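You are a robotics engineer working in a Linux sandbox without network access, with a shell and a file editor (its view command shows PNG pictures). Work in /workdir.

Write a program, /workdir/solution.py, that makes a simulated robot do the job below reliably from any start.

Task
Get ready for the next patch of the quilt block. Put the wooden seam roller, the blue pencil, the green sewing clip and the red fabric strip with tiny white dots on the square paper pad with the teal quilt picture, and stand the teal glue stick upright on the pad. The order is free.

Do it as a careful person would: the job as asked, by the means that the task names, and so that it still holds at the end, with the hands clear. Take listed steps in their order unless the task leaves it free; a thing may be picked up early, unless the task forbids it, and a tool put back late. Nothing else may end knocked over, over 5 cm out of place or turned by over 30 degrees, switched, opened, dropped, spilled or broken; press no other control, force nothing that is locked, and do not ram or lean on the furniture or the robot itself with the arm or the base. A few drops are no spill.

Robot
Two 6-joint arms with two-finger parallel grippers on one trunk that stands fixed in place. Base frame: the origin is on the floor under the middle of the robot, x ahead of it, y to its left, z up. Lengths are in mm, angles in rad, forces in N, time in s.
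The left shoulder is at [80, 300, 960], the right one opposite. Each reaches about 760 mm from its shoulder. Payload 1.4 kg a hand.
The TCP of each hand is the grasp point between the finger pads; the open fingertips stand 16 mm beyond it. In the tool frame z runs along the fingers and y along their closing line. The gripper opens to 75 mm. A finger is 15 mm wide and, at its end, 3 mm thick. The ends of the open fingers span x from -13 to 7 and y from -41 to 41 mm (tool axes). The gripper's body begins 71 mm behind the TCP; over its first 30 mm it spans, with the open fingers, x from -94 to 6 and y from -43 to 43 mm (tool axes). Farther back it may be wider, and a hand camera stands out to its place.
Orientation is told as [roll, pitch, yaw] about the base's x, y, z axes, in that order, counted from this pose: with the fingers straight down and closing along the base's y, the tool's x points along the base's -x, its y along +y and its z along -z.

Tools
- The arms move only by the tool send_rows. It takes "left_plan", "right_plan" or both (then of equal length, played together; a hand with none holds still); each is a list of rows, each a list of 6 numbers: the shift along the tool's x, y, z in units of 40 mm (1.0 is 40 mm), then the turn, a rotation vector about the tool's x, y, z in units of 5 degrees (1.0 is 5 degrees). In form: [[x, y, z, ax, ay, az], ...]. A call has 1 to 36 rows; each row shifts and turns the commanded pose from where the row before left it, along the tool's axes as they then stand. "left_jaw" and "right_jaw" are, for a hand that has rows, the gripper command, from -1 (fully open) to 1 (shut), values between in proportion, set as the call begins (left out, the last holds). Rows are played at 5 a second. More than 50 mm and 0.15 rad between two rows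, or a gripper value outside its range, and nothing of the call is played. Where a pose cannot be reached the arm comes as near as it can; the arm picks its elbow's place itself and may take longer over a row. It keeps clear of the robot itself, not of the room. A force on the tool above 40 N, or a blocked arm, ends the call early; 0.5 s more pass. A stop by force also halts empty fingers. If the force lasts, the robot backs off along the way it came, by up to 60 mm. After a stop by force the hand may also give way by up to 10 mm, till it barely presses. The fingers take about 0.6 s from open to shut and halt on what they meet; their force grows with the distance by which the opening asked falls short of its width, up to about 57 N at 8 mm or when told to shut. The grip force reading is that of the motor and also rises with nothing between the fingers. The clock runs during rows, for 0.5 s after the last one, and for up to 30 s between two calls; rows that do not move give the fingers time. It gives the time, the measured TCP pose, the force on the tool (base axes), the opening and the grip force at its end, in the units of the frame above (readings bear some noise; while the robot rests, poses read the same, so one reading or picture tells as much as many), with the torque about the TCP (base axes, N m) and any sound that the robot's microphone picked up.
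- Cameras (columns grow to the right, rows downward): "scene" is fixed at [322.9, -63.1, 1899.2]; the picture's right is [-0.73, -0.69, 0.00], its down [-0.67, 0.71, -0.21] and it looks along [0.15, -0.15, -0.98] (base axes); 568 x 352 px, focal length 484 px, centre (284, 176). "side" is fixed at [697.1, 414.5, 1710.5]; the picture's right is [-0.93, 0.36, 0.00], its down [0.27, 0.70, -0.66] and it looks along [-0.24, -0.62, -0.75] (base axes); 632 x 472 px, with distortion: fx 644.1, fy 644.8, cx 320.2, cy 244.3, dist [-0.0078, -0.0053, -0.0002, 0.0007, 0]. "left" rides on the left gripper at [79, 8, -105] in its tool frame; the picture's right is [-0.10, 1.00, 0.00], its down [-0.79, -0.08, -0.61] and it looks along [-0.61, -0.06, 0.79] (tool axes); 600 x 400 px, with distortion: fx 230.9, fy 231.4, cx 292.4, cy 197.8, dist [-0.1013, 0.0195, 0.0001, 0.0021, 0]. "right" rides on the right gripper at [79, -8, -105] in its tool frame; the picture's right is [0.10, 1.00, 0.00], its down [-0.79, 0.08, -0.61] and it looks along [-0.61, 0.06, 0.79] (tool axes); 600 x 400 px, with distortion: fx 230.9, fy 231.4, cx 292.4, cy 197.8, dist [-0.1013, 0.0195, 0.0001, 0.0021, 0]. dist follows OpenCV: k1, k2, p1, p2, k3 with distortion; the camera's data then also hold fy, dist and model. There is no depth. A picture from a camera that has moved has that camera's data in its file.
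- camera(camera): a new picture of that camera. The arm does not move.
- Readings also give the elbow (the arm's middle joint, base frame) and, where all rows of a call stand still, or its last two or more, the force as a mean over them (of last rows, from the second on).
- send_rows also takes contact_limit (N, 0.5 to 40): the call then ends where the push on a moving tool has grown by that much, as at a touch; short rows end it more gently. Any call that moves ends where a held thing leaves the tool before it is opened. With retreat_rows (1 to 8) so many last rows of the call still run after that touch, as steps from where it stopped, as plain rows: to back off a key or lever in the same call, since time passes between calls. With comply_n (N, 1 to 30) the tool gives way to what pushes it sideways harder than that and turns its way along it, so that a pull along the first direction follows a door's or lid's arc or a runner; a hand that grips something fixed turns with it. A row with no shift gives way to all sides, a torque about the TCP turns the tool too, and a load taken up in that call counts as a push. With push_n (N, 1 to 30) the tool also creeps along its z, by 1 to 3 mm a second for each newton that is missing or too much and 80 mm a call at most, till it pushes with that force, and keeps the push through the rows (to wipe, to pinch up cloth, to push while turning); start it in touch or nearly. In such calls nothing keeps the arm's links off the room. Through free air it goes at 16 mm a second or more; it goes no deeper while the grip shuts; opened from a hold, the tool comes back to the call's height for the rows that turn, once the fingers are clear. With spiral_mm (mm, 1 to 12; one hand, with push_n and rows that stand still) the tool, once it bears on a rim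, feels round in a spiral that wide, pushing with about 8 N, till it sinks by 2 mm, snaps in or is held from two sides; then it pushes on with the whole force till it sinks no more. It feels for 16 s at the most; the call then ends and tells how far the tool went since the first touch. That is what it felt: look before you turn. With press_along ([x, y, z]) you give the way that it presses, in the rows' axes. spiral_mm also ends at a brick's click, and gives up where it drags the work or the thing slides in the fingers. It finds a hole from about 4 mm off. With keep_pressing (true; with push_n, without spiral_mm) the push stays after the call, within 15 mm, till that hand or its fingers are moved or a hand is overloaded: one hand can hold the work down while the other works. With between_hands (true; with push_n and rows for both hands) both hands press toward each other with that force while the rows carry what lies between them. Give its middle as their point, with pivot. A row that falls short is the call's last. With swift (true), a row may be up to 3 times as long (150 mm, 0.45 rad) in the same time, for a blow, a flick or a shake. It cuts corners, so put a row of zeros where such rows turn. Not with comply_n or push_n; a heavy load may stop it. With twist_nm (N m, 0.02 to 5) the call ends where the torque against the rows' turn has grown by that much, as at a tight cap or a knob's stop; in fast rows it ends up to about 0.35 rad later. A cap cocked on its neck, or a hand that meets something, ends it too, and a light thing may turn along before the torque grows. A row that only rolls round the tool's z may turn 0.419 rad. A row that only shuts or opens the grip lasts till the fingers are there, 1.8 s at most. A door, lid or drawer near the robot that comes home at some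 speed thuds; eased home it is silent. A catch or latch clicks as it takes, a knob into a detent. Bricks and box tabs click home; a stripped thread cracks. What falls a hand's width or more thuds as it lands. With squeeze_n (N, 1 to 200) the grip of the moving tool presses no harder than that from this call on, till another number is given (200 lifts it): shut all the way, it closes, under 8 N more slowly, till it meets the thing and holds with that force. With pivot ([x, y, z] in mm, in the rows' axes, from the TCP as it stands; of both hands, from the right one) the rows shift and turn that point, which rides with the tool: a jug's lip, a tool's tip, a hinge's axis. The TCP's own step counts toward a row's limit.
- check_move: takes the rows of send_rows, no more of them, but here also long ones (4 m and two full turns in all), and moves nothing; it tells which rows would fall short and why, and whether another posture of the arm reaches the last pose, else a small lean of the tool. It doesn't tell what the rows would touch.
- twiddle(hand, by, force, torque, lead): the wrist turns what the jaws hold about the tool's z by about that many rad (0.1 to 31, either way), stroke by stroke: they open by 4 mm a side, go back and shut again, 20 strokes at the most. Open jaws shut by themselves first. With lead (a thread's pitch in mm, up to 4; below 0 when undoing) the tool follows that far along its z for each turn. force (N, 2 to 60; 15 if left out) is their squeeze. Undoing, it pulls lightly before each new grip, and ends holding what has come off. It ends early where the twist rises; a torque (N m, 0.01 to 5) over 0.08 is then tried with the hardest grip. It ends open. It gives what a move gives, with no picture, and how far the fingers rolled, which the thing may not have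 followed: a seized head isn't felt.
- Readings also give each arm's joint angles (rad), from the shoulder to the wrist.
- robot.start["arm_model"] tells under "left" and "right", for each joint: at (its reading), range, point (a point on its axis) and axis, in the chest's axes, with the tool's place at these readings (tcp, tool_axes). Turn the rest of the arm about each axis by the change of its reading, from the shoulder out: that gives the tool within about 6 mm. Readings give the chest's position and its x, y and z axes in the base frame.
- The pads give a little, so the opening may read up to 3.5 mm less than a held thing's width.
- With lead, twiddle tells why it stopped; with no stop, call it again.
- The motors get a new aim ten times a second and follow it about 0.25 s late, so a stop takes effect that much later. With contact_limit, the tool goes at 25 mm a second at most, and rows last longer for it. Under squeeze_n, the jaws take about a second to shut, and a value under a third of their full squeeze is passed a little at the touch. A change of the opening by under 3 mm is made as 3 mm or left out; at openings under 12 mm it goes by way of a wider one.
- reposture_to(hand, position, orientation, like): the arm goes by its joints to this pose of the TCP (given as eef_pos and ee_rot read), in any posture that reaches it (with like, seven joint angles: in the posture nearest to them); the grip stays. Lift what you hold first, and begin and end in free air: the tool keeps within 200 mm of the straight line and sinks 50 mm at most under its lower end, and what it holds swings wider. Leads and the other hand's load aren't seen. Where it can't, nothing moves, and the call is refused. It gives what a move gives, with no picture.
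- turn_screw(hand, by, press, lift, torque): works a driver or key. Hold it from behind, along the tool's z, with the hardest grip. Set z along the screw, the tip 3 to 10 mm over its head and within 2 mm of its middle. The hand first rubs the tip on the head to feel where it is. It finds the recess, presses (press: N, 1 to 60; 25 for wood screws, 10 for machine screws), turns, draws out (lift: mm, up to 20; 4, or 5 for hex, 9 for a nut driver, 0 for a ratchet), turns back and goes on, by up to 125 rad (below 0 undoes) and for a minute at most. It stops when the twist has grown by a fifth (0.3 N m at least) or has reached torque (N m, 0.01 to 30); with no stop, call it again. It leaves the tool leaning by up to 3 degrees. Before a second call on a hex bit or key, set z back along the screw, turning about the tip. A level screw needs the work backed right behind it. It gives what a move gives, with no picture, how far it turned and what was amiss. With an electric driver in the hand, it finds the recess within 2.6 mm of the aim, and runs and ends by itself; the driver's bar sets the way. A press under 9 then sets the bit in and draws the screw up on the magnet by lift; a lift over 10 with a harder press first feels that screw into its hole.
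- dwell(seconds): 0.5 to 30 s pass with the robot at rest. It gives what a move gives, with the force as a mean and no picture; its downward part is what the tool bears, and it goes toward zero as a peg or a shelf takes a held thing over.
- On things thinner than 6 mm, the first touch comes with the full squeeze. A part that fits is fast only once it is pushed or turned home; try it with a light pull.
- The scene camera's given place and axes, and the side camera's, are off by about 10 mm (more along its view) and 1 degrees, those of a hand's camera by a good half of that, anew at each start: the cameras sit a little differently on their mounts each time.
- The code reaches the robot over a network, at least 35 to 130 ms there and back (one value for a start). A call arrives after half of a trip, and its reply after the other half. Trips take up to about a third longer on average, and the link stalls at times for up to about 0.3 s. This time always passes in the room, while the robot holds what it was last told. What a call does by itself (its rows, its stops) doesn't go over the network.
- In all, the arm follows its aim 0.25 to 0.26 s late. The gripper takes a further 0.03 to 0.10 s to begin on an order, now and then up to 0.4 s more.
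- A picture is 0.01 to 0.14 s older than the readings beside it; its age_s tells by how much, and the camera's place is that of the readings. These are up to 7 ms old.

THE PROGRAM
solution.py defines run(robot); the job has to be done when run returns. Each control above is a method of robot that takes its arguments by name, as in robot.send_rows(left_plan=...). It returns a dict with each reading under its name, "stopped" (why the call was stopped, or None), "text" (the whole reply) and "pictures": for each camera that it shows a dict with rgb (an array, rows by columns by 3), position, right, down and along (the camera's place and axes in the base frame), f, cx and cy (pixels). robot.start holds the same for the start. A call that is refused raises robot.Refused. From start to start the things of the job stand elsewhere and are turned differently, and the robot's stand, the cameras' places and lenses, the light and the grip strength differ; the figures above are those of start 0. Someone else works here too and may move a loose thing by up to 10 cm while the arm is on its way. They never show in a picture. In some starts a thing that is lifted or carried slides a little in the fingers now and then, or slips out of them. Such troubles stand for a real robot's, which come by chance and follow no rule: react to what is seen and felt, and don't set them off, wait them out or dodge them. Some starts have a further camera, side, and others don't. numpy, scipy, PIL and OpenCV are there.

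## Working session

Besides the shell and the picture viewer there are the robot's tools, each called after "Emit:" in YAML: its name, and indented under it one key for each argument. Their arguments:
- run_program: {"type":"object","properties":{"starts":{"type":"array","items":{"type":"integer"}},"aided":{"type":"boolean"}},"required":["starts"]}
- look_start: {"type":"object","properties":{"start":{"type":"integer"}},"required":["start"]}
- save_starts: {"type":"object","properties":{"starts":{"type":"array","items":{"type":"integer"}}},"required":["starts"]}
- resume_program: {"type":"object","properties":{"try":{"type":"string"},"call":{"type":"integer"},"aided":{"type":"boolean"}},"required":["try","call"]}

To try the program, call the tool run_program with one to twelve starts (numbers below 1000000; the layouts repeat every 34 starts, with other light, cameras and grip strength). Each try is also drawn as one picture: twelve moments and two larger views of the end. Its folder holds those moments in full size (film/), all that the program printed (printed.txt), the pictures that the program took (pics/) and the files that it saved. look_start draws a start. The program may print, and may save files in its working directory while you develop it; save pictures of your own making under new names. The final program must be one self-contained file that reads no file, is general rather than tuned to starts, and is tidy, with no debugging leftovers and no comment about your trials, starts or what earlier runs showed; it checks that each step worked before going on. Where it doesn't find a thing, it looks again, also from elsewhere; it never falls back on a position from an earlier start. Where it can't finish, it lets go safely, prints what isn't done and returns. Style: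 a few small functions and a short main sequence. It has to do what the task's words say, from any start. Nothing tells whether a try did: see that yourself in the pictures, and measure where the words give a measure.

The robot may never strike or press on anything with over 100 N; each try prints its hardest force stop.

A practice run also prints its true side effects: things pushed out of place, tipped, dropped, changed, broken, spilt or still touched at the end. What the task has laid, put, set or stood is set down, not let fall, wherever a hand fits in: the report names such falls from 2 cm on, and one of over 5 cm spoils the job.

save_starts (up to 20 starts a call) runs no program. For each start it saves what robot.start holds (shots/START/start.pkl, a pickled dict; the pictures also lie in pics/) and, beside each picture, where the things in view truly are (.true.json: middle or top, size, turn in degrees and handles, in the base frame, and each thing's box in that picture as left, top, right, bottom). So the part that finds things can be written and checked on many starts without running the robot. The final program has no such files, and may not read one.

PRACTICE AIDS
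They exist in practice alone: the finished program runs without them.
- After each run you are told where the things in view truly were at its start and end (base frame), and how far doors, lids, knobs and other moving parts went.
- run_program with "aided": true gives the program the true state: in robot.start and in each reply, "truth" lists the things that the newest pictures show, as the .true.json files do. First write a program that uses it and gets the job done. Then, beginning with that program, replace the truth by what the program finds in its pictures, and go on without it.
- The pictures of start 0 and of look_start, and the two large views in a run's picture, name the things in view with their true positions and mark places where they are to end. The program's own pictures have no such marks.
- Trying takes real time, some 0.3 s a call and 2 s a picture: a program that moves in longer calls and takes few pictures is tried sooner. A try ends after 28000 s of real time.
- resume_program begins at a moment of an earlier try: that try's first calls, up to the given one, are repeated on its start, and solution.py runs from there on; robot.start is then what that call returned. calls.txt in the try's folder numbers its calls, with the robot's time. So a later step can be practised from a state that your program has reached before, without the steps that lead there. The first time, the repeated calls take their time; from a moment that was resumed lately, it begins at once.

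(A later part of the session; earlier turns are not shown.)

Emit:
run_program:
  starts: [0,1,2,3,5,7,12,19]
  aided: true

```text
start 0: the program ran to its end; ended at 321 s after 157 calls; force stops 0; side effects: none; picture: runs/007_start0/film.png
truly, at the start (base frame, mm): dotted fabric strip middle [589.0, -276.0, 902.0], its own corners [[540.0, -252.0, 900.0], [546.0, -288.0, 900.0], [638.0, -298.0, 900.0], [632.0, -261.0, 900.0]], 100% lying open; foundation paper pad middle [520.0, -120.0, 903.0], turned -90.0 degrees; seam roller middle [481.0, 56.0, 911.0], turned -124.0 degrees; pencil middle [487.0, -352.0, 904.0], turned -109.0 degrees; sewing clip middle [382.0, -239.0, 904.0], turned 166.0 degrees; glue stick middle [660.0, -130.0, 942.0], turned -90.0 degrees; green clip jaw middle [381.0, -239.0, 908.0], turned to -0.0 degrees (shut 0.0, open 36.0); seam roller wheel middle [446.0, 5.0, 915.0], turned to 9.5 degrees (shut 0.0, open 360.0); iron cord middle [669.0, 365.0, 921.0]; glue stick cap middle [660.0, -130.0, 982.0], turned -90.0 degrees; pale dotted fabric strip middle [733.0, -267.0, 903.0], its own corners [[680.0, -233.0, 903.0], [678.0, -270.0, 903.0], [787.0, -298.0, 903.0], [788.0, -261.0, 903.0]], 100% lying open; pale flowered fabric strip middle [735.0, -271.0, 904.0], its own corners [[678.0, -244.0, 904.0], [681.0, -281.0, 903.0], [792.0, -295.0, 903.0], [789.0, -258.0, 903.0]], 100% lying open; dark striped fabric strip middle [733.0, -351.0, 903.0], its own corners [[666.0, -317.0, 903.0], [665.0, -354.0, 903.0], [800.0, -382.0, 904.0], [801.0, -345.0, 904.0]], 100% lying open; plain fabric strip middle [736.0, -275.0, 905.0], its own corners [[678.0, -251.0, 907.0], [682.0, -286.0, 903.0], [794.0, -298.0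, 903.0], [790.0, -261.0, 904.0]], 100% lying open; dark leafy fabric strip middle [734.0, -356.0, 905.0], its own corners [[668.0, -321.0, 904.0], [666.0, -357.0, 903.0], [800.0, -388.0, 903.0], [802.0, -352.0, 905.0]], 100% lying open; seam allowance ruler middle [723.0, -445.0, 904.0], turned -4.0 degrees
truly, at the end (base frame, mm): dotted fabric strip middle [548.0, -182.0, 909.0], its own corners [[496.0, -167.0, 907.0], [507.0, -201.0, 907.0], [597.0, -197.0, 907.0], [587.0, -161.0, 907.0]], 100% lying open; foundation paper pad middle [519.0, -126.0, 903.0], turned -89.0 degrees; seam roller middle [527.0, -78.0, 918.0], turned -179.0 degrees; pencil middle [523.0, -125.0, 911.0], turned -179.0 degrees; sewing clip middle [469.0, -193.0, 911.0], turned 166.0 degrees; glue stick middle [448.0, -164.0, 947.0], turned -59.0 degrees
truly, parts that move: green clip jaw turns from 0 (shut) to 36 (open) degrees: -0 at the start, -0 to -0 on the way, -0 at the end; seam roller wheel turns from 0 (shut) to 360 (open) degrees: 9.5 at the start, 8.7 to 9.5 on the way, 9 at the end; iron heat dial turns from 0 (shut) to 210 (open) degrees: 0 at the start, 0 to 0 on the way, 0 at the end; thread tension dial turns from -90 (shut) to 90 (open) degrees: -0 at the start, -0 to -0 on the way, -0 at the end; bobbin cover slides from 0 (shut) to 45 (open) mm: 0 at the start, 0 to 0 on the way, 0 at the end; presser foot lever turns from 0 (shut) to 50 (open) degrees: 49.4 at the start, 49.4 to 49.4 on the way, 49.4 at the end
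All five things are on the pad.
sim 320 s, real 174 s

start 1: the program ran to its end; ended at 343 s after 162 calls; force stops 0; side effects: none; picture: runs/007_start1/film.png
truly, at the start (base frame, mm): dotted fabric strip middle [539.0, 74.0, 902.0], its own corners [[490.0, 98.0, 900.0], [496.0, 62.0, 900.0], [588.0, 52.0, 900.0], [582.0, 89.0, 900.0]], 100% lying open; foundation paper pad middle [434.0, 230.0, 903.0], turned -163.0 degrees; seam roller middle [483.0, 490.0, 911.0], turned -71.0 degrees; pencil middle [406.0, -46.0, 904.0], turned -107.0 degrees; sewing clip middle [519.0, 3.0, 904.0], turned -75.0 degrees; glue stick middle [610.0, 220.0, 942.0], turned -90.0 degrees; seam roller wheel middle [503.0, 432.0, 915.0], turned to 9.5 degrees (shut 0.0, open 360.0); glue stick cap middle [610.0, 220.0, 982.0], turned -90.0 degrees; green clip jaw middle [519.0, 2.0, 908.0], turned to -0.0 degrees (shut 0.0, open 36.0); wound bobbin middle [628.0, -423.0, 912.0], turned -90.0 degrees; spare bobbin middle [628.0, -387.0, 912.0], turned -90.0 degrees
truly, at the end (base frame, mm): dotted fabric strip middle [446.0, 299.0, 910.0], its own corners [[394.0, 284.0, 907.0], [421.0, 263.0, 907.0], [497.0, 311.0, 907.0], [469.0, 336.0, 907.0]], 100% lying open; foundation paper pad middle [436.0, 230.0, 903.0], turned -163.0 degrees; seam roller middle [444.0, 181.0, 918.0], turned 32.0 degrees; pencil middle [431.0, 222.0, 911.0], turned 31.0 degrees; sewing clip middle [385.0, 220.0, 911.0], turned 30.0 degrees; glue stick middle [380.0, 254.0, 947.0], turned -108.0 degrees; glue stick cap middle [380.0, 254.0, 987.0], turned -108.0 degrees; green clip jaw middle [386.0, 221.0, 915.0], turned to -0.0 degrees (shut 0.0, open 36.0);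 iron cord middle [619.0, 715.0, 921.0]; wound bobbin middle [628.0, -423.0, 912.0], turned -90.0 degrees
truly, parts that move: seam roller wheel turns from 0 (shut) to 360 (open) degrees: 9.5 at the start, 9.5 to 10.7 on the way, 10.6 at the end; green clip jaw turns from 0 (shut) to 36 (open) degrees: -0 at the start, -0 to -0 on the way, -0 at the end; iron heat dial turns from 0 (shut) to 210 (open) degrees: 0 at the start, 0 to 0 on the way, 0 at the end; bobbin winder spindle turns from 0 (shut) to 360 (open) degrees: -0 at the start, -0 to -0 on the way, -0 at the end; bobbin winder switch slides from 0 (shut) to 16 (open) mm: 0 at the start, 0 to 0 on the way, 0 at the end; iron steam button slides from 0 (shut) to 4 (open) mm: -0 at the start, -0 to -0 on the way, -0 at the end; iron spray button slides from 0 (shut) to 4 (open) mm: -0 at the start, -0 to -0 on the way, -0 at the end; thread tension dial turns from -90 (shut) to 90 (open) degrees: -0 at the start, -0 to -0 on the way, -0 at the end
All five things are on the pad.
sim 343 s, real 191 s

start 2: the program ran to its end; ended at 381 s after 187 calls; force stops 0; side effects: none; picture: runs/007_start2/film.png
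truly, at the start (base frame, mm): dotted fabric strip middle [589.0, 124.0, 902.0], its own corners [[540.0, 148.0, 900.0], [546.0, 112.0, 900.0], [638.0, 102.0, 900.0], [632.0, 139.0, 900.0]], 100% lying open; foundation paper pad middle [503.0, 273.0, 903.0], turned -80.0 degrees; seam roller middle [477.0, 435.0, 911.0], turned 169.0 degrees; pencil middle [488.0, 59.0, 904.0], turned -159.0 degrees; sewing clip middle [499.0, 135.0, 904.0], turned 84.0 degrees; glue stick middle [660.0, 270.0, 942.0], turned -90.0 degrees; seam roller wheel middle [417.0, 446.0, 915.0], turned to 9.5 degrees (shut 0.0, open 360.0); green clip jaw middle [499.0, 136.0, 908.0], turned to -0.0 degrees (shut 0.0, open 36.0); glue stick cap middle [660.0, 270.0, 982.0], turned -90.0 degrees; spare bobbin middle [678.0, -337.0, 912.0], turned -90.0 degrees; wound bobbin middle [678.0, -373.0, 912.0], turned -90.0 degrees; wound bobbin middle [718.0, -337.0, 912.0], turned -90.0 degrees; bobbin tray middle [720.0, -355.0, 908.0], turned -90.0 degrees; spare bobbin middle [718.0, -373.0, 912.0], turned -90.0 degrees
truly, at the end (base frame, mm): dotted fabric strip middle [473.0, 277.0, 909.0], its own corners [[430.0, 308.0, 907.0], [429.0, 275.0, 907.0], [514.0, 244.0, 907.0], [517.0, 281.0, 907.0]], 100% lying open; foundation paper pad middle [503.0, 275.0, 903.0], turned -80.0 degrees; seam roller middle [561.0, 294.0, 918.0], turned 101.0 degrees; pencil middle [513.0, 212.0, 911.0], turned 179.0 degrees; sewing clip middle [474.0, 325.0, 911.0], turned -139.0 degrees; glue stick middle [511.0, 319.0, 947.0], turned -149.0 degrees; green clip jaw middle [473.0, 325.0, 915.0], turned to -0.0 degrees (shut 0.0, open 36.0); glue stick cap middle [511.0, 319.0, 987.0], turned -149.0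 degrees; seam roller wheel middle [550.0, 355.0, 922.0], turned to 6.8 degrees (shut 0.0, open 360.0)
truly, parts that move: seam roller wheel turns from 0 (shut) to 360 (open) degrees: 9.5 at the start, 6.4 to 9.5 on the way, 6.8 at the end; green clip jaw turns from 0 (shut) to 36 (open) degrees: -0 at the start, -0 to 0.1 on the way, -0 at the end; iron heat dial turns from 0 (shut) to 210 (open) degrees: 0 at the start, 0 to 0 on the way, 0 at the end; sewing machine power switch turns from -14 (shut) to 14 (open) degrees: 14 at the start, 14 to 14 on the way, 14 at the end; stitch length dial turns from -60 (shut) to 60 (open) degrees: -60 at the start, -60 to -60 on the way, -60 at the end; speed slider slides from 0 (shut) to 40 (open) mm: 0 at the start, 0 to 0 on the way, 0 at the end; thread tension dial turns from -90 (shut) to 90 (open) degrees: -0 at the start, -0 to -0 on the way, -0 at the end; bobbin cover slides from 0 (shut) to 45 (open) mm: 0 at the start, 0 to 0 on the way, 0 at the end
All five things are on the pad.
sim 381 s, real 223 s

start 3: the program crashed; ended at 311 s after 127 calls; force stops 0; side effects: none; picture: runs/007_start3/film.png
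truly, at the start (base frame, mm): dotted fabric strip middle [539.0, -26.0, 902.0], its own corners [[490.0, -2.0, 900.0], [496.0, -38.0, 900.0], [588.0, -48.0, 900.0], [582.0, -11.0, 900.0]], 100% lying open; foundation paper pad middle [404.0, 202.0, 903.0], turned -136.0 degrees; seam roller middle [458.0, 429.0, 911.0], turned -178.0 degrees; pencil middle [416.0, -177.0, 904.0], turned 158.0 degrees; sewing clip middle [374.0, -86.0, 904.0], turned -48.0 degrees; glue stick middle [610.0, 120.0, 942.0], turned -90.0 degrees; seam roller wheel middle [396.0, 427.0, 915.0], turned to 9.5 degrees (shut 0.0, open 360.0); glue stick cap middle [610.0, 120.0, 982.0], turned -90.0 degrees; spare bobbin middle [628.0, -487.0, 912.0], turned -90.0 degrees; green clip jaw middle [375.0, -87.0, 908.0], turned to -0.0 degrees (shut 0.0, open 36.0); wound bobbin middle [628.0, -523.0, 912.0], turned -90.0 degrees; wound bobbin middle [668.0, -487.0, 912.0], turned -90.0 degrees; spare bobbin middle [668.0, -523.0, 912.0], turned -90.0 degrees
truly, at the end (base frame, mm): dotted fabric strip middle [452.0, 197.0, 909.0], its own corners [[466.0, 248.0, 907.0], [433.0, 236.0, 907.0], [437.0, 149.0, 907.0], [473.0, 158.0, 907.0]], 100% lying open; foundation paper pad middle [404.0, 202.0, 903.0], turned -136.0 degrees; seam roller middle [458.0, 429.0, 911.0], turned -178.0 degrees; pencil middle [416.0, -177.0, 904.0], turned 158.0 degrees; sewing clip middle [374.0, -86.0, 904.0], turned -48.0 degrees; glue stick middle [610.0, 120.0, 942.0], turned -90.0 degrees; glue stick cap middle [610.0, 120.0, 982.0], turned -90.0 degrees; seam roller wheel middle [396.0, 427.0, 915.0], turned to 9.5 degrees (shut 0.0, open 360.0); green clip jaw middle [375.0, -87.0, 908.0], turned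 to -0.0 degrees (shut 0.0, open 36.0); iron heat dial middle [764.0, 213.0, 1073.0], turned to 0.0 degrees (shut 0.0, open 210.0); pale dotted fabric strip middle [683.0, -17.0, 903.0], its own corners [[630.0, 17.0, 903.0], [628.0, -20.0, 903.0], [737.0, -48.0, 903.0], [738.0, -11.0, 903.0]], 100% lying open; pale flowered fabric strip middle [685.0, -21.0, 904.0], its own corners [[628.0, 6.0, 904.0], [631.0, -31.0, 903.0], [742.0, -45.0, 903.0], [739.0, -8.0, 903.0]], 100% lying open; plain fabric strip middle [686.0, -25.0, 905.0], its own corners [[628.0, -1.0, 907.0], [632.0, -36.0, 903.0], [744.0, -48.0, 903.0], [740.0, -11.0, 904.0]], 100% lying open; steam iron middle [841.0, 310.0, 997.0], turned 52.0 degrees; dark striped fabric strip middle [683.0, -101.0, 903.0], its own corners [[616.0, -67.0, 903.0], [615.0, -104.0, 903.0], [750.0, -132.0, 904.0], [751.0, -95.0, 904.0]], 100% lying open; dark leafy fabric strip middle [684.0, -106.0, 905.0], its own corners [[618.0, -71.0, 904.0], [616.0, -107.0, 903.0], [750.0, -138.0, 903.0], [752.0, -102.0, 905.0]], 100% lying open
truly, parts that move: seam roller wheel turns from 0 (shut) to 360 (open) degrees: 9.5 at the start, 9.5 to 9.5 on the way, 9.5 at the end; green clip jaw turns from 0 (shut) to 36 (open) degrees: -0 at the start, -0 to -0 on the way, -0 at the end; iron heat dial turns from 0 (shut) to 210 (open) degrees: 0 at the start, 0 to 0 on the way, 0 at the end; thread tension dial turns from -90 (shut) to 90 (open) degrees: -0 at the start, -0 to -0 on the way, -0 at the end; bobbin cover slides from 0 (shut) to 45 (open) mm: 0 at the start, 0 to 0 on the way, 0 at the end; presser foot slides from 0 (shut) to 9 (open) mm: 8.9 at the start, 8.9 to 8.9 on the way, 8.9 at the end; iron steam button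 slides from 0 (shut) to 4 (open) mm: -0 at the start, -0 to -0 on the way, -0 at the end; iron filler lid turns from 0 (shut) to 88 (open) degrees: -0 at the start, -0 to -0 on the way, -0 at the end
sim 310 s, real 173 s
Traceback (most recent call last):
  File "solution.py", line 1055, in run
    try:_run(Spy(robot))
        ~~~~^^^^^^^^^^^^
  File "solution.py", line 959, in run
    work(job)
    ~~~~^^^^^
  File "solution.py", line 954, in work
    transfer(job, move)
    ~~~~~~~~^^^^^^^^^^^
  File "solution.py", line 935, in transfer
    arm.move(overlook(pose), opening=WIDE)
    ~~~~~~~~^^^^^^^^^^^^^^^^^^^^^^^^^^^^^^
  File "solution.py", line 528, in move
    return self.play([*path, path[-1]], opening)
           ~~~~~~~~~^^^^^^^^^^^^^^^^^^^^^^^^^^^^
  File "solution.py", line 514, in play
    reply = self.robot.send_rows(**{self.side + "_plan": part.tolist()}, **jaw)
  File "solution.py", line 981, in send_rows
    o=s.note(s.r.send_rows(**k));ST['reply']=o
             ~~~~~~~~~~~~~^^^^^
Refused: row 3 steps farther than a row can; nothing moved

start 5: the program ran to its end; ended at 358 s after 176 calls; force stops 0; side effects: none; picture: runs/007_start5/film.png
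truly, at the start (base frame, mm): dotted fabric strip middle [589.0, -276.0, 902.0], its own corners [[540.0, -252.0, 900.0], [546.0, -288.0, 900.0], [638.0, -298.0, 900.0], [632.0, -261.0, 900.0]], 100% lying open; foundation paper pad middle [485.0, -123.0, 903.0], turned -11.0 degrees; seam roller middle [530.0, 149.0, 911.0], turned 24.0 degrees; pencil middle [586.0, -359.0, 905.0], turned 41.0 degrees; sewing clip middle [429.0, -362.0, 904.0], turned 138.0 degrees; glue stick middle [660.0, -130.0, 942.0], turned -90.0 degrees; green clip jaw middle [428.0, -361.0, 908.0], turned to -0.0 degrees (shut 0.0, open 36.0); seam roller wheel middle [586.0, 174.0, 915.0], turned to 9.5 degrees (shut 0.0, open 360.0); iron cord middle [669.0, 365.0, 921.0]; glue stick cap middle [660.0, -130.0, 982.0], turned -90.0 degrees; pale dotted fabric strip middle [733.0, -267.0, 903.0], its own corners [[680.0, -233.0, 903.0], [678.0, -270.0, 903.0], [787.0, -298.0, 903.0], [788.0, -261.0, 903.0]], 100% lying open; pale flowered fabric strip middle [735.0, -271.0, 904.0], its own corners [[678.0, -244.0, 904.0], [681.0, -281.0, 903.0], [792.0, -295.0, 903.0], [789.0, -258.0, 903.0]], 100% lying open; dark striped fabric strip middle [733.0, -351.0, 903.0], its own corners [[666.0, -317.0, 903.0], [665.0, -354.0, 903.0], [800.0, -382.0, 904.0], [801.0, -345.0, 904.0]], 100% lying open; plain fabric strip middle [736.0, -275.0, 905.0], its own corners [[678.0, -251.0, 907.0], [682.0, -286.0, 903.0], [794.0, -298.0, 903.0], [790.0, -261.0, 904.0]], 100% lying open; dark leafy fabric strip middle [734.0, -356.0, 905.0], its own corners [[668.0, -321.0, 904.0], [666.0, -357.0, 903.0], [800.0, -388.0, 903.0], [802.0, -352.0, 905.0]], 100% lying open; seam allowance ruler middle [723.0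, -445.0, 904.0], turned -4.0 degrees
truly, at the end (base frame, mm): dotted fabric strip middle [550.0, -111.0, 909.0], its own corners [[532.0, -161.0, 907.0], [565.0, -153.0, 907.0], [569.0, -62.0, 907.0], [532.0, -70.0, 907.0]], 100% lying open; foundation paper pad middle [485.0, -125.0, 903.0], turned -11.0 degrees; seam roller middle [459.0, -98.0, 918.0], turned -56.0 degrees; pencil middle [469.0, -178.0, 911.0], turned -26.0 degrees; sewing clip middle [540.0, -185.0, 911.0], turned 138.0 degrees; glue stick middle [489.0, -72.0, 947.0], turned -121.0 degrees
truly, parts that move: green clip jaw turns from 0 (shut) to 36 (open) degrees: -0 at the start, -0 to -0 on the way, -0 at the end; seam roller wheel turns from 0 (shut) to 360 (open) degrees: 9.5 at the start, 8.1 to 9.8 on the way, 8.5 at the end; iron heat dial turns from 0 (shut) to 210 (open) degrees: 0 at the start, 0 to 0 on the way, 0 at the end; thread tension dial turns from -90 (shut) to 90 (open) degrees: -0 at the start, -0 to -0 on the way, -0 at the end; thread take-up lever turns from 0 (shut) to 48 (open) degrees: 0.2 at the start, 0.2 to 0.2 on the way, 0.2 at the end; bobbin cover slides from 0 (shut) to 45 (open) mm: 0 at the start, 0 to 0 on the way, 0 at the end; presser foot slides from 0 (shut) to 9 (open) mm: 8.9 at the start, 8.9 to 8.9 on the way, 8.9 at the end; presser foot lever turns from 0 (shut) to 50 (open) degrees: 49.4 at the start, 49.4 to 49.4 on the way, 49.4 at the end
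All five things are on the pad.
sim 358 s, real 202 s

start 7: the program ran to its end; ended at 443 s after 204 calls; force stops 0; side effects: none; picture: runs/007_start7/film.png
truly, at the start (base frame, mm): dotted fabric strip middle [539.0, -26.0, 902.0], its own corners [[490.0, -2.0, 900.0], [496.0, -38.0, 900.0], [588.0, -48.0, 900.0], [582.0, -11.0, 900.0]], 100% lying open; foundation paper pad middle [460.0, 117.0, 903.0], turned -13.0 degrees; seam roller middle [476.0, 324.0, 911.0], turned -130.0 degrees; pencil middle [509.0, -227.0, 904.0], turned -144.0 degrees; sewing clip middle [340.0, -87.0, 904.0], turned 159.0 degrees; glue stick middle [610.0, 120.0, 942.0], turned -90.0 degrees; seam roller wheel middle [436.0, 277.0, 915.0], turned to 9.5 degrees (shut 0.0, open 360.0); glue stick cap middle [610.0, 120.0, 982.0], turned -90.0 degrees; green clip jaw middle [339.0, -87.0, 908.0], turned to -0.0 degrees (shut 0.0, open 36.0); spare bobbin middle [628.0, -487.0, 912.0], turned -90.0 degrees; wound bobbin middle [628.0, -523.0, 912.0], turned -90.0 degrees; wound bobbin middle [668.0, -487.0, 912.0], turned -90.0 degrees
truly, at the end (base frame, mm): dotted fabric strip middle [479.0, 114.0, 909.0], its own corners [[433.0, 140.0, 907.0], [436.0, 104.0, 907.0], [525.0, 88.0, 907.0], [522.0, 125.0, 907.0]], 100% lying open; foundation paper pad middle [460.0, 115.0, 903.0], turned -13.0 degrees; seam roller middle [476.0, 170.0, 918.0], turned 170.0 degrees; pencil middle [451.0, 61.0, 911.0], turned -177.0 degrees; sewing clip middle [407.0, 118.0, 911.0], turned -149.0 degrees; glue stick middle [496.0, 25.0, 947.0], turned -54.0 degrees; iron cord middle [619.0, 615.0, 921.0]; wound bobbin middle [628.0, -523.0, 912.0],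 turned -90.0 degrees; spare bobbin middle [628.0, -487.0, 912.0], turned -90.0 degrees
truly, parts that move: seam roller wheel turns from 0 (shut) to 360 (open) degrees: 9.5 at the start, 9.3 to 9.6 on the way, 9.3 at the end; green clip jaw turns from 0 (shut) to 36 (open) degrees: -0 at the start, -0 to -0 on the way, -0 at the end; iron heat dial turns from 0 (shut) to 210 (open) degrees: 0 at the start, 0 to 0 on the way, 0 at the end; sewing machine power switch turns from -14 (shut) to 14 (open) degrees: 14 at the start, 14 to 14 on the way, 14 at the end; stitch length dial turns from -60 (shut) to 60 (open) degrees: -60 at the start, -60 to -60 on the way, -60 at the end; sew button slides from 0 (shut) to 4 (open) mm: -0 at the start, -0 to -0 on the way, -0 at the end; thread tension dial turns from -90 (shut) to 90 (open) degrees: -0 at the start, -0 to -0 on the way, -0 at the end; bobbin cover slides from 0 (shut) to 45 (open) mm: 0 at the start, 0 to 0 on the way, 0 at the end
All five things are on the pad.
sim 443 s, real 248 s

start 12: the program ran to its end; ended at 542 s after 256 calls; force stops 0; side effects: none; picture: runs/007_start12/film.png
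truly, at the start (base frame, mm): dotted fabric strip middle [539.0, -226.0, 902.0], its own corners [[490.0, -202.0, 900.0], [496.0, -238.0, 900.0], [588.0, -248.0, 900.0], [582.0, -211.0, 900.0]], 100% lying open; foundation paper pad middle [424.0, -67.0, 903.0], turned 6.0 degrees; seam roller middle [368.0, 108.0, 911.0], turned -140.0 degrees; pencil middle [456.0, -347.0, 904.0], turned 24.0 degrees; sewing clip middle [323.0, -235.0, 904.0], turned 48.0 degrees; glue stick middle [610.0, -80.0, 942.0], turned -90.0 degrees; seam roller wheel middle [320.0, 68.0, 915.0], turned to 9.5 degrees (shut 0.0, open 360.0); green clip jaw middle [324.0, -234.0, 908.0], turned to -0.0 degrees (shut 0.0, open 36.0); iron cord middle [619.0, 415.0, 921.0]
truly, at the end (base frame, mm): dotted fabric strip middle [544.0, -221.0, 902.0], its own corners [[496.0, -196.0, 900.0], [501.0, -232.0, 900.0], [589.0, -247.0, 900.0], [587.0, -209.0, 900.0]], 100% lying open; foundation paper pad middle [437.0, -76.0, 903.0], turned 6.0 degrees; seam roller middle [444.0, -23.0, 918.0], turned -161.0 degrees; pencil middle [435.0, -100.0, 911.0], turned 36.0 degrees; sewing clip middle [495.0, -96.0, 911.0], turned 65.0 degrees; glue stick middle [450.0, -127.0, 947.0], turned -40.0 degrees; spare bobbin middle [628.0, -687.0, 912.0], turned -90.0 degrees; iron cord middle [619.0, 415.0, 921.0]; wound bobbin middle [628.0, -723.0, 912.0], turned -90.0 degrees
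truly, parts that move: seam roller wheel turns from 0 (shut) to 360 (open) degrees: 9.5 at the start, 9.3 to 9.7 on the way, 9.3 at the end; green clip jaw turns from 0 (shut) to 36 (open) degrees: -0 at the start, -0 to 0.2 on the way, -0 at the end; iron heat dial turns from 0 (shut) to 210 (open) degrees: 0 at the start, 0 to 0 on the way, 0 at the end; thread tension dial turns from -90 (shut) to 90 (open) degrees: -0 at the start, -0 to -0 on the way, -0 at the end; thread take-up lever turns from 0 (shut) to 48 (open) degrees: 0.2 at the start, 0.2 to 0.2 on the way, 0.2 at the end; bobbin cover slides from 0 (shut) to 45 (open) mm: 0 at the start, 0 to 0 on the way, 0 at the end; presser foot slides from 0 (shut) to 9 (open) mm: 8.9 at the start, 8.9 to 8.9 on the way, 8.9 at the end; presser foot lever turns from 0 (shut) to 50 (open) degrees: 49.4 at the start, 49.4 to 49.4 on the way, 49.4 at the end
Not on the pad: fabric strip
sim 542 s, real 292 s

start 19: the program ran to its end; ended at 513 s after 225 calls; force stops 0; side effects: none; picture: runs/007_start19/film.png
truly, at the start (base frame, mm): dotted fabric strip middle [539.0, 74.0, 902.0], its own corners [[490.0, 98.0, 900.0], [496.0, 62.0, 900.0], [588.0, 52.0, 900.0], [582.0, 89.0, 900.0]], 100% lying open; foundation paper pad middle [422.0, 229.0, 903.0], turned -170.0 degrees; seam roller middle [400.0, 474.0, 911.0], turned -140.0 degrees; pencil middle [356.0, -95.0, 904.0], turned 38.0 degrees; sewing clip middle [440.0, 33.0, 904.0], turned 67.0 degrees; glue stick middle [610.0, 220.0, 942.0], turned -90.0 degrees; seam roller wheel middle [352.0, 434.0, 915.0], turned to 9.5 degrees (shut 0.0, open 360.0); glue stick cap middle [610.0, 220.0, 982.0], turned -90.0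 degrees; green clip jaw middle [440.0, 34.0, 908.0], turned to -0.0 degrees (shut 0.0, open 36.0); wound bobbin middle [628.0, -423.0, 912.0], turned -90.0 degrees; spare bobbin middle [628.0, -387.0, 912.0], turned -90.0 degrees; spare bobbin middle [668.0, -423.0, 912.0], turned -90.0 degrees
truly, at the end (base frame, mm): dotted fabric strip middle [456.0, 209.0, 910.0], its own corners [[407.0, 193.0, 907.0], [436.0, 174.0, 907.0], [503.0, 223.0, 915.0], [479.0, 241.0, 907.0]], 93% lying open; foundation paper pad middle [419.0, 231.0, 903.0], turned -170.0 degrees; seam roller middle [420.0, 287.0, 918.0], turned -168.0 degrees; pencil middle [411.0, 239.0, 911.0], turned 23.0 degrees; sewing clip middle [493.0, 175.0, 911.0], turned 86.0 degrees; glue stick middle [389.0, 174.0, 947.0], turned -84.0 degrees; seam roller wheel middle [359.0, 274.0, 922.0], turned to 10.4 degrees (shut 0.0, open 360.0); iron cord middle [619.0, 715.0, 921.0]; glue stick cap middle [389.0, 174.0, 987.0], turned -84.0 degrees; wound bobbin middle [628.0, -423.0, 912.0], turned -90.0 degrees
truly, parts that move: seam roller wheel turns from 0 (shut) to 360 (open) degrees: 9.5 at the start, 9.5 to 10.4 on the way, 10.4 at the end; green clip jaw turns from 0 (shut) to 36 (open) degrees: -0 at the start, -0 to 1.6 on the way, -0 at the end; iron heat dial turns from 0 (shut) to 210 (open) degrees: 0 at the start, 0 to 0 on the way, 0 at the end; sewing machine power switch turns from -14 (shut) to 14 (open) degrees: 14 at the start, 14 to 14 on the way, 14 at the end; stitch length dial turns from -60 (shut) to 60 (open) degrees: -60 at the start, -60 to -60 on the way, -60 at the end; iron steam button slides from 0 (shut) to 4 (open) mm: -0 at the start, -0 to -0 on the way, -0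 at the end; thread tension dial turns from -90 (shut) to 90 (open) degrees: -0 at the start, -0 to -0 on the way, -0 at the end; thread take-up lever turns from 0 (shut) to 48 (open) degrees: 0.2 at the start, 0.2 to 0.2 on the way, 0.2 at the end
All five things are on the pad.
sim 513 s, real 265 s
```

```bash
cd /workdir; for s in 3 12; do echo == $s; cut -c1-190 runs/007_start$s/dbg.txt | head -48; done
```

```text
== 3
   7.0 pad [416.6 193.9] 223.94518190203797 True
  36.1 cal left RRnnnn res [6.2 1.5] tips 0.2 [ 1.5  0.7 -0.4  0.1 -2.1  2.7] [ 8.3 -9.2  2.4 -1.1  0.5  8.9] [ 0.2 -0.5  0.1]
  80.0 cal right RRnnn-R res [38.2  4.7] tips 2.6 [-0.  -0.2  1.5  3.1 -2.4  2.5] [23.3 -2.4 -2.  -4.7 -5.2 -0.2] [ 0.1 -0.1  0.8]
  87.1 PLAN fabric strip left tilt 40 lean 0 skew 0 [552.9 -32.9] -> [474.5 224.7] 134 m10
  99.9   find#2 hand strip: [553.6 -35. ]  172 c0.86 m-211 err [ 2.2 -0.5] -2
 101.9   find#3 hand strip: [553.6 -35. ]  172 c0.84 m-211 err [ 2.2 -0.5] -2
 112.8   touch err [ 4.9 -3.8  2.6] lag [ 4.1 -4.2  6.3] w 26.1
 119.5   pick w 0.0 21.4 None
 126.2   find#4 hand strip: [556.8 -33.4]  172 c0.87 m-212 err [ 2.5 -0.8] -1
 135.1 PLAN fabric strip left tilt 40 lean 0 skew 0 [556.2 -30.3] -> [400.  152.8] 149 m22
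 147.1   find#6 hand strip: [556.8 -33.4]  172 c0.87 m-212 err [ 2.5 -0.8] -1
 149.1   find#7 hand strip: [556.8 -33.4]  172 c0.84 m-212 err [ 2.5 -0.8] -1
 157.3   touch err [ 4.1 -2.8  2.4] lag [ 2.7 -3.2  4.6] w 26.1
 159.6   pick w 0.0 40.6 None
 166.3   find#8 hand strip: [557.8 -33.6]  168 c0.85 m-215 err [ 1.6 -1. ] -1
 175.2 PLAN fabric strip left tilt 40 lean 0 skew 0 [557.5 -30.5] -> [359.9 220.3] -136 m17
 187.0   find#10 hand strip: [558.  -32.6]  168 c0.87 m-214 err [ 1.6 -0. ] -1
 189.0   find#11 hand strip: [557.1 -32.4]  168 c0.85 m-213 err [ 0.6 -0. ] -1
 198.6   touch err [ 6.8 -5.3  2.3] lag [ 5.4 -6.1  7.2] w 26.1
 205.2   pick w 0.0 0.9 None
 212.0   find#12 hand strip: [562.  -33.4]  171 c0.85 m-216 err [ 1.6 -1. ] -2
 220.8 PLAN fabric strip left tilt 40 lean 0 skew 0 [561.4 -30.3] -> [425.6 158.7] 104 m15
 232.9   find#14 hand strip: [562.  -33.4]  172 c0.85 m-216 err [ 1.7 -0.9] -1
 234.9   find#15 hand strip: [561.2 -32.3]  172 c0.83 m-215 err [0.7 0.1] -1
 242.2   touch err [ 3.1 -3.   2.5] lag [ 1.9 -3.7  3. ] w 26.1
 248.9   pick w 0.0 25.8 None
 255.6   find#16 hand strip: [565.1 -32.8]  175 c0.84 m-217 err [ 1.7 -0.4] -1
 264.4 PLAN fabric strip left tilt 40 lean 0 skew 0 [565.3 -30.8] -> [467.6 193. ] 89 m12
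 276.4   find#18 hand strip: [565.1 -32.8]  175 c0.85 m-217 err [ 1.7 -0.4] -1
 278.5   find#19 hand strip: [564.1 -32.7]  174 c0.83 m-217 err [ 0.7 -0.4] -2
 285.4   touch err [ 3.  -2.2  2.4] lag [ 2.7 -2.7  1.9] w 26.1
 287.8   pick w 1.6 44.9 [3.2 0.  0.4]
 299.6   carried True w 1.6 over [-0.8 -2.5 31.5]
 299.6   carried TRUE [467.6 188.8] -77 {'top_z': 950.0, 'lies_open': 0.64} tool [466.9 193.3 957.3]
 305.4   touch err [ 1.  -0.6 -2.8] lag [ 1.1 -2.9  9.7] w 1.6
== 12
   7.0 pad [409.1 -78.8] 5.26469926826543 True
  47.4 cal left RRnnnn res [40.5  3.5] tips 1.1 [-0.6 -0.5 -0.4 -0.5  1.4  0.6] [-16.4 -11.1  -1.2   6.8   4.4  -3.6] [-0.5 -0.9  0.2]
  89.7 cal right RRnnnn res [5.1 0.8] tips 0.1 [-1.3  0.5 -0.4  2.3 -0.1  5.8] [-13.5  -1.6  -0.9   0.9  -5.    2.8] [-0.4 -1.2  0.5]
  97.5   find#-1 scene pencil: NONE true (array([ 437.5, -359.2]), np.float64(23.0), 904.0, 0) <<<<
 102.8   find#1 hand pencil: [ 445.4 -358.1]   22 c0.92 m-215 err [ 7.7 -2.1] -1
 108.1 PLAN fabric strip right tilt 20 lean 0 skew 0 [ 524. -239.] -> [398.1 -57.2] -70 m22
 115.4   find#2 hand strip: [ 522.4 -242.8]  171 c0.85 m-107 err [ 0.8 -3.5] -2
 117.3   find#3 hand strip: [ 518.3 -243.2]  171 c0.86 m-107 err [-3.3 -4.3] -2
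 125.2   touch err [ 3.5 -0.1  0. ] lag [2.3 2.8 4.7] w 25.9
 131.8   pick w 0.0 29.4 None
 138.4   find#4 hand strip: [ 523.2 -244. ]  172 c0.87 m-108 err [-1.5 -3.8] -2
 143.8 PLAN fabric strip right tilt 20 lean 0 skew 0 [ 526.7 -240.4] -> [436.  -76.4] 170 m15
 151.4   find#6 hand strip: [ 524.2 -244.1]  172 c0.87 m-108 err [-0.5 -3.9] -2
 153.3   find#7 hand strip: [ 522.  -245.8]  172 c0.87 m-109 err [-2.5 -5.8] -2
 160.4   touch err [ 2.5 -0.2 -0.1] lag [1.7 1.2 2.7] w 25.6
 162.9   pick w 0.0 45.6 None
 169.5   find#8 hand strip: [ 523.8 -247.1]  172 c0.87 m-111 err [-0.8 -3.9] -2
 174.8 PLAN fabric strip right tilt 30 lean 0 skew 0 [ 526.3 -243.4] -> [ 470.3 -104.9] -85 m14
 182.1   find#10 hand strip: [ 524.2 -247.5]  172 c0.88 m-111 err [-0.4 -4.2] -2
 184.1   find#11 hand strip: [ 522.1 -248.2]  172 c0.88 m-112 err [-2.4 -5.2] -2
 192.0   touch err [ 6.6  0.4 -0. ] lag [ 6.9  2.5 13.8] w 25.9
 194.0   pick w 0.0 45.1 None
 200.8   find#12 hand strip: [ 524.4 -245.5]  177 c0.86 m-106 err [-1.6 -3.2] -1
 206.2 PLAN fabric strip right tilt 20 lean 0 skew 0 [ 526.8 -242.2] -> [ 440.1 -121.1] -145 m12
 213.5   find#14 hand strip: [ 525.6 -245.2]  177 c0.86 m-106 err [-0.3 -2.9] -1
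 215.5   find#15 hand strip: [ 522.5 -247. ]  177 c0.87 m-107 err [-3.3 -4.8] -1
 226.1   touch err [ 3.  -0.5  0. ] lag [1.6 1.2 2.7] w 25.9
 232.7   pick w 1.4 0.5 [ 3.6  0.  -1.3]
 235.1   carried False w 0.0 over [  82.3 -128.5   32.6]
 235.1   carried TRUE [ 526.1 -233.3] -3 {'top_z': 908.0, 'lies_open': 1.0} tool [ 526.4 -246.8  956.7]
 241.7   find#17 hand strip: [ 524.3 -236.7]  175 c0.88 m-99 err [-1.6 -3.5] -2
 247.0 PLAN fabric strip right tilt 20 lean -0 skew 0 [ 526.8 -231.9] -> [ 439.4 -112.1] -145 m16
 254.6   find#19 hand strip: [ 526.3 -235.9]  176 c0.85 m-97 err [ 0.3 -2.5] -1
 256.5   find#20 hand strip: [ 522.2 -237.6]  175 c0.87 m-100 err [-3.7 -4.5] -2
 263.6   touch err [3.1 0.4 0.2] lag [1.4 2.1 2.9] w 25.9
 265.9   pick w 0.0 45.8 None
 272.5   find#21 hand strip: [ 525.6 -236.5]  165 c0.88 m-105 err [-0.6 -4.4] -2
 277.8 PLAN fabric strip right tilt 20 lean 0 skew 0 [ 528.9 -232.1] -> [ 353.3 -110.9] -85 m14
 285.4   find#23 hand strip: [ 529.4 -236.5]  165 c0.80 m-105 err [ 3.2 -3.6] -2
 287.3   find#24 hand strip: [ 524.1 -237.1]  165 c0.87 m-105 err [-1.9 -5.4] -2
 296.3   touch err [2.9 0.  0.3] lag [0.7 1.8 3.8] w 25.9
 298.7   pick w 0.0 32.9 None
 305.4   find#25 hand strip: [ 526.2 -236.7]  169 c0.86 m-103 err [-0.3 -3.4] -1
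 310.9 PLAN fabric strip right tilt 20 lean 0 skew 0 [ 529.  -233.1] -> [ 445.8 -134.1] -175 m11
 318.4   find#27 hand strip: [ 528.8 -237.2]  168 c0.84 m-105 err [ 2.3 -3.6] -3
 320.4   find#28 hand strip: [ 522.6 -238.1]  168 c0.87 m-105 err [-3.7 -5.5] -3
 327.6   touch err [1.6 1.1 0.1] lag [0.9 2.1 4.2] w 25.6
 330.0   pick w 0.0 43.1 None
```

```bash
cd /workdir; for s in 0 1 2 5 7 19; do echo == $s; grep -E 'cal |STOP|<<<<|PAD|NO |None|False' runs/007_start$s/dbg.txt | cut -c1-190; done
```

```text
== 0
  48.1 cal left RRnnnn res [3.6 0.7] tips 0.4 [ 1.6  0.3  0.8 -1.1 -1.2 -1. ] [-18.  -11.8   6.1  -0.    5.9   3.7] [ 0.4 -0.7  0.5]
  92.0 cal right RRnnnn res [2.3 0.5] tips 0.2 [ 0.2 -0.4  1.5  2.1  1.8  1.3] [  8.5 -12.7   2.2   8.1   7.5   3.1] [ 0.1 -0.1 -0.3]
 177.4 PAD MOVED [-1.2 -4.7] 0.5306094504363202
 286.1   find#22 hand stick: [ 669. -132.]    0 up c0.87 m-74 err [-1.3 15. ] 0 <<<<
== 1
  36.2 cal left RRnnnn res [4.3 0.9] tips 0.4 [ 0.4  0.8 -0.7  0.5 -0.2  0.3] [-22.2 -24.8   1.8  -0.6   7.3   4. ] [ 0.1 -0.5  0.1]
  75.9 cal right RRnn-R-R res [29.2  5.3] tips 5.3 [-0.4 -8.  -0.1  6.1 -7.3 -1. ] [-22.9  37.2 -48.2 -14.2  -6.2   3.7] [-1.5  4.7 -0.2]
 188.5 PAD MOVED [-0.6  2.8] -0.2790661853043108
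 199.9   find#13 hand pencil: [384.8 -82.7]   72 c0.87 m-250 err [14.3  2.9] -0 <<<<
 201.8   find#14 hand pencil: [383.8 -82.4]   72 c0.91 m-249 err [14.4  2. ] -0 <<<<
 296.8 PAD MOVED [ 2.8 -5.2] 0.3773980748956438
== 2
  47.8 cal left RRnnnn res [1.7 0.6] tips 0.2 [ 0.7  0.2  1.5 -1.3  0.2  1.3] [-9.7 -5.9  8.7  2.5 -0.9  4.5] [ 0.1 -0.3  0.1]
  91.4 cal right RRnnnn res [5.3 0.3] tips 0.3 [ 0.4  0.1  1.   1.7 -1.5  1.5] [ 2.7 -3.2  2.6 -0.1 -0.6  5.1] [-0.4 -0.1 -0.7]
 209.6   find#11 hand pencil: [498.4  60.4]   22 c0.81 m-135 err [-14.5   2.6] -0 <<<<
 211.4   find#12 hand pencil: [501.2  64.7]   22 c0.83 m-131 err [-18.7  -0.3] -0 <<<<
 239.1   find#14 hand pencil: [499.2 212.6]   -3 c0.85 m4 err [-9.2  1.4] -0 <<<<
== 5
  43.0 cal left RRn-Rnn res [55.1  4.5] tips 0.3 [ 0.8 -0.5  0.4 -0.  -0.7  0. ] [ 9.2  3.6 -7.   3.4 -7.3 -1.7] [ 0.6 -0.1 -0.5]
  82.9 cal right RRnnnn res [3.5 0.6] tips 0.1 [-0.   0.4  0.6  1.7 -1.1  1. ] [15.9  8.1  3.6  8.  -4.4 -1.6] [ 0.  -1.2 -0.3]
 162.2   pick w 0.0 42.1 None
 215.6 PAD MOVED [-0.6 -2.3] -0.32115434863394543
== 7
  36.3 cal left RRnnnn res [10.4  1.2] tips 0.2 [ 0.2 -0.1  1.  -0.8 -1.6 -1.9] [ 4.8 25.   4.7  5.8 -2.  -5.7] [ 0.3  0.5 -0.5]
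  76.0 cal right RRnnnn res [4.3 0.5] tips 0.5 [-0.2  0.8  0.7 -0.6 -1.5  0.7] [-2.  22.4  7.9  6.8  1.6  0.3] [-0.6 -0.1 -0.2]
 111.3   pick w 0.0 24.4 None
 149.6   pick w 0.0 38.8 None
 189.5   pick w 0.0 20.2 None
 396.2 PAD MOVED [-0.2 -2.5] -0.1489973236329593
== 19
  40.8 cal left RRnnnn res [11.8  2.4] tips 0.2 [ 1.7 -0.2 -0.   1.8 -1.  -0.9] [26.1 -3.9 -1.6  1.1  6.1 -4. ] [ 0.1 -0.4 -0.6]
  82.9 cal right RR-Rn-Rn res [32.8  5.1] tips 0.3 [ 5.2 -5.6  2.5  3.1 -5.5 -3.7] [ 59.5  33.5 -33.    0.7   3.8   7.4] [1.8 0.9 1.3]
  90.6   find#-1 scene pencil: NONE true (array([386.8, -90.8]), np.float64(399.0), 904.0, 0) <<<<
  94.9   find#3 hand pencil: [410.  -55.3]   38 c0.68 m-224 err [40.4 12.7] -1 <<<<
 122.7   pick w 0.4 38.3 None
 136.1   find#-1 scene pencil: NONE true (array([386.8, -90.8]), np.float64(399.0), 904.0, 0) <<<<
 141.1   find#8 hand pencil: [388.2 -75. ]   38 c0.85 m-239 err [11.2 11.3] -1 <<<<
 193.7   find#-1 scene pencil: NONE true (array([386.8, -90.8]), np.float64(399.0), 904.0, 0) <<<<
 198.7   find#14 hand pencil: [387.  -79.8]   38 c0.83 m-243 err [7.1 8.4] -1 <<<<
 212.8   find#15 hand clip: [462.9  55.2]   63 c0.80 m-100 err [13.1 10.3] -5 <<<<
 214.8   find#16 hand clip: [458.5  64.1]   67 c0.80 m-91 err [19.8 17.8] -2 <<<<
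 224.1   find#-1 scene pencil: NONE true (array([386.8, -90.8]), np.float64(399.0), 904.0, 0) <<<<
 229.3   find#18 hand pencil: [386.2 -80.5]   38 c0.82 m-243 err [6.1 8.4] -2 <<<<
 243.4   find#19 hand clip: [462.   55.6]   67 c0.79 m-100 err [13.1 11.3] -2 <<<<
 245.3   find#20 hand clip: [461.4  66.7]   67 c0.79 m-89 err [23.3 16. ] -2 <<<<
 254.8   find#-1 scene pencil: NONE true (array([386.8, -90.8]), np.float64(399.0), 904.0, 0) <<<<
 259.9   find#22 hand pencil: [386.2 -80.5]   38 c0.83 m-244 err [6.1 8.4] -1 <<<<
 274.0   find#23 hand clip: [463.1  55.5]   63 c0.80 m-100 err [13.5 10.3] -5 <<<<
 275.9   find#24 hand clip: [460.9  66.8]   67 c0.79 m-89 err [23.2 16.5] -2 <<<<
 285.5   find#-1 scene pencil: NONE true (array([386.8, -90.8]), np.float64(399.0), 904.0, 0) <<<<
 290.6   find#26 hand pencil: [386.2 -80.5]   38 c0.82 m-244 err [6.1 8.4] -1 <<<<
 304.7   find#27 hand clip: [462.8  55.1]   63 c0.80 m-100 err [13.  10.5] -5 <<<<
 306.6   find#28 hand clip: [460.6  66.3]   67 c0.81 m-89 err [22.6 16.6] -2 <<<<
 316.1   find#-1 scene pencil: NONE true (array([386.8, -90.8]), np.float64(399.0), 904.0, 0) <<<<
 321.3   find#30 hand pencil: [385.4 -81.1]   38 c0.82 m-244 err [5.1 8.4] -1 <<<<
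 373.9 PAD MOVED [-2.8 -0.1] -0.2825205067776728
 373.9   find#-1 scene pencil: NONE true (array([386.8, -90.8]), np.float64(399.0), 904.0, 0) <<<<
 378.9   find#36 hand pencil: [386.2 -80.5]   38 c0.83 m-245 err [6.1 8.4] -1 <<<<
 469.9 PAD MOVED [-0.3  2.3] -0.03063261187289946
```

```bash
cd /workdir; grep -n -E ' (12[0-9]|13[0-3])\.[0-9]' runs/007_start12/calls.txt | cut -c1-260 | head; tail -3 runs/007_start3/calls.txt | cut -c1-500; for s in 0 1 2 5 7 19; do grep -A5 'PLAN fabric' runs/007_start$s/dbg.txt | grep -E 'PLAN|touch|pick' | cut -c1-90 | tr '\n' ' ' | sed 's/  */ /g; s/PLAN/\nPLAN/g' | cut -c1-220 ; done
```

```text
39:39 121.2 s send_rows
40:40 122.4 s send_rows
41:41 123.4 s send_rows
42:42 125.2 s send_rows
43:43 131.8 s send_rows
44:44 133.8 s send_rows
124 305.4 s send_rows
125 307.4 s send_rows
126 310.5 s send_rows
 97.4 
PLAN fabric strip right tilt 25 lean -0 skew 0 [ 586.5 -281.1] -> [ 537.4 -184. ] - 115.9 touch err [5.5 0.5 2.5] lag [4.1 2.2 4.1] w 26.0 118.1 pick w 1.5 43.2 [ 5.4 -0. 0.1] 
 86.8 
PLAN fabric strip left tilt 30 lean 0 skew 0 [522. 51.9] -> [419.9 270.4] -163 m1 108.8 touch err [ 5.1 -1.6 2.1] lag [ 3.8 -2. 3. ] w 25.8 111.2 pick w 1.4 55.0 [ 5.8 0. -0.9] 
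 99.2 
PLAN fabric strip left tilt 35 lean 0 skew 0 [584.7 122.9] -> [461.6 278.9] 161 m15 120.2 touch err [ 2.9 -0.6 2.5] lag [ 2.1 -2.4 1.7] w 26.0 122.7 pick w 1.6 48.4 [ 3.6 -0. 0.5] 
 89.3 
PLAN fabric strip right tilt 35 lean 0 skew 0 [ 600.9 -272.9] -> [ 557.7 -107.3] -1 108.6 touch err [ 4.5 -0.1 1.6] lag [ 5.5 -2.3 5.8] w 26.0 115.1 pick w 1.8 4.4 [ 5.3 -0. -2.4] 
 83.4 
PLAN fabric strip right tilt 35 lean 0 skew 0 [546.2 -6.7] -> [407.6 126.9] -103 m 104.8 touch err [5.9 2.2 1.7] lag [4.5 3.5 4.6] w 26.1 111.3 pick w 0.0 24.4 None 127.3 
PLAN fabric strip right tilt 40 lean 0 skew 0 [548.1 -7.1] -> [441.4 132.8] -178 m 147.4 touch err [4.3 2.9 2. ] lag [3.2 3.9 3.3] w 26.0 149.6 pick w 0.0 38.8 None 163.3 
PLAN fabric strip right tilt 35 lean 0 skew 0 [552. -10.7] -> [480.1 100.5] -148 m 183.0 touch err [2.4 2.2 1.8] lag [1.5 3.6 1.5] w 26.0 189.5 pick w 0.0 20.2 None 203.6 
PLAN fabric strip left tilt 45 lean -0 skew 0 [555.1 -11.1] -> [479.5 137.7] 167 m2 224.1 touch err [ 4.5 -3.1 5.1] lag [ 4.4 -3.4 4.7] w 25.9 226.6 pick w 1.4 49.7 [ 7.7 0. -0.7] 
 99.2 
PLAN fabric strip left tilt 30 lean 0 skew 0 [566.9 80.9] -> [475.9 217.9] -139 m1 120.1 touch err [ 4.8 -2.6 4.3] lag [ 2.6 -3.9 5.5] w 26.3 122.7 pick w 0.4 38.3 None 146.0 
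PLAN fabric strip left tilt 30 lean 0 skew 0 [569. 84.4] -> [475.9 217.9] -169 m1 164.7 touch err [ 4.5 -0.7 4.5] lag [ 2.7 -2.8 5.3] w 25.9 171.3 pick w 1.6 17.4 [6.8 0. 1.1] 
```

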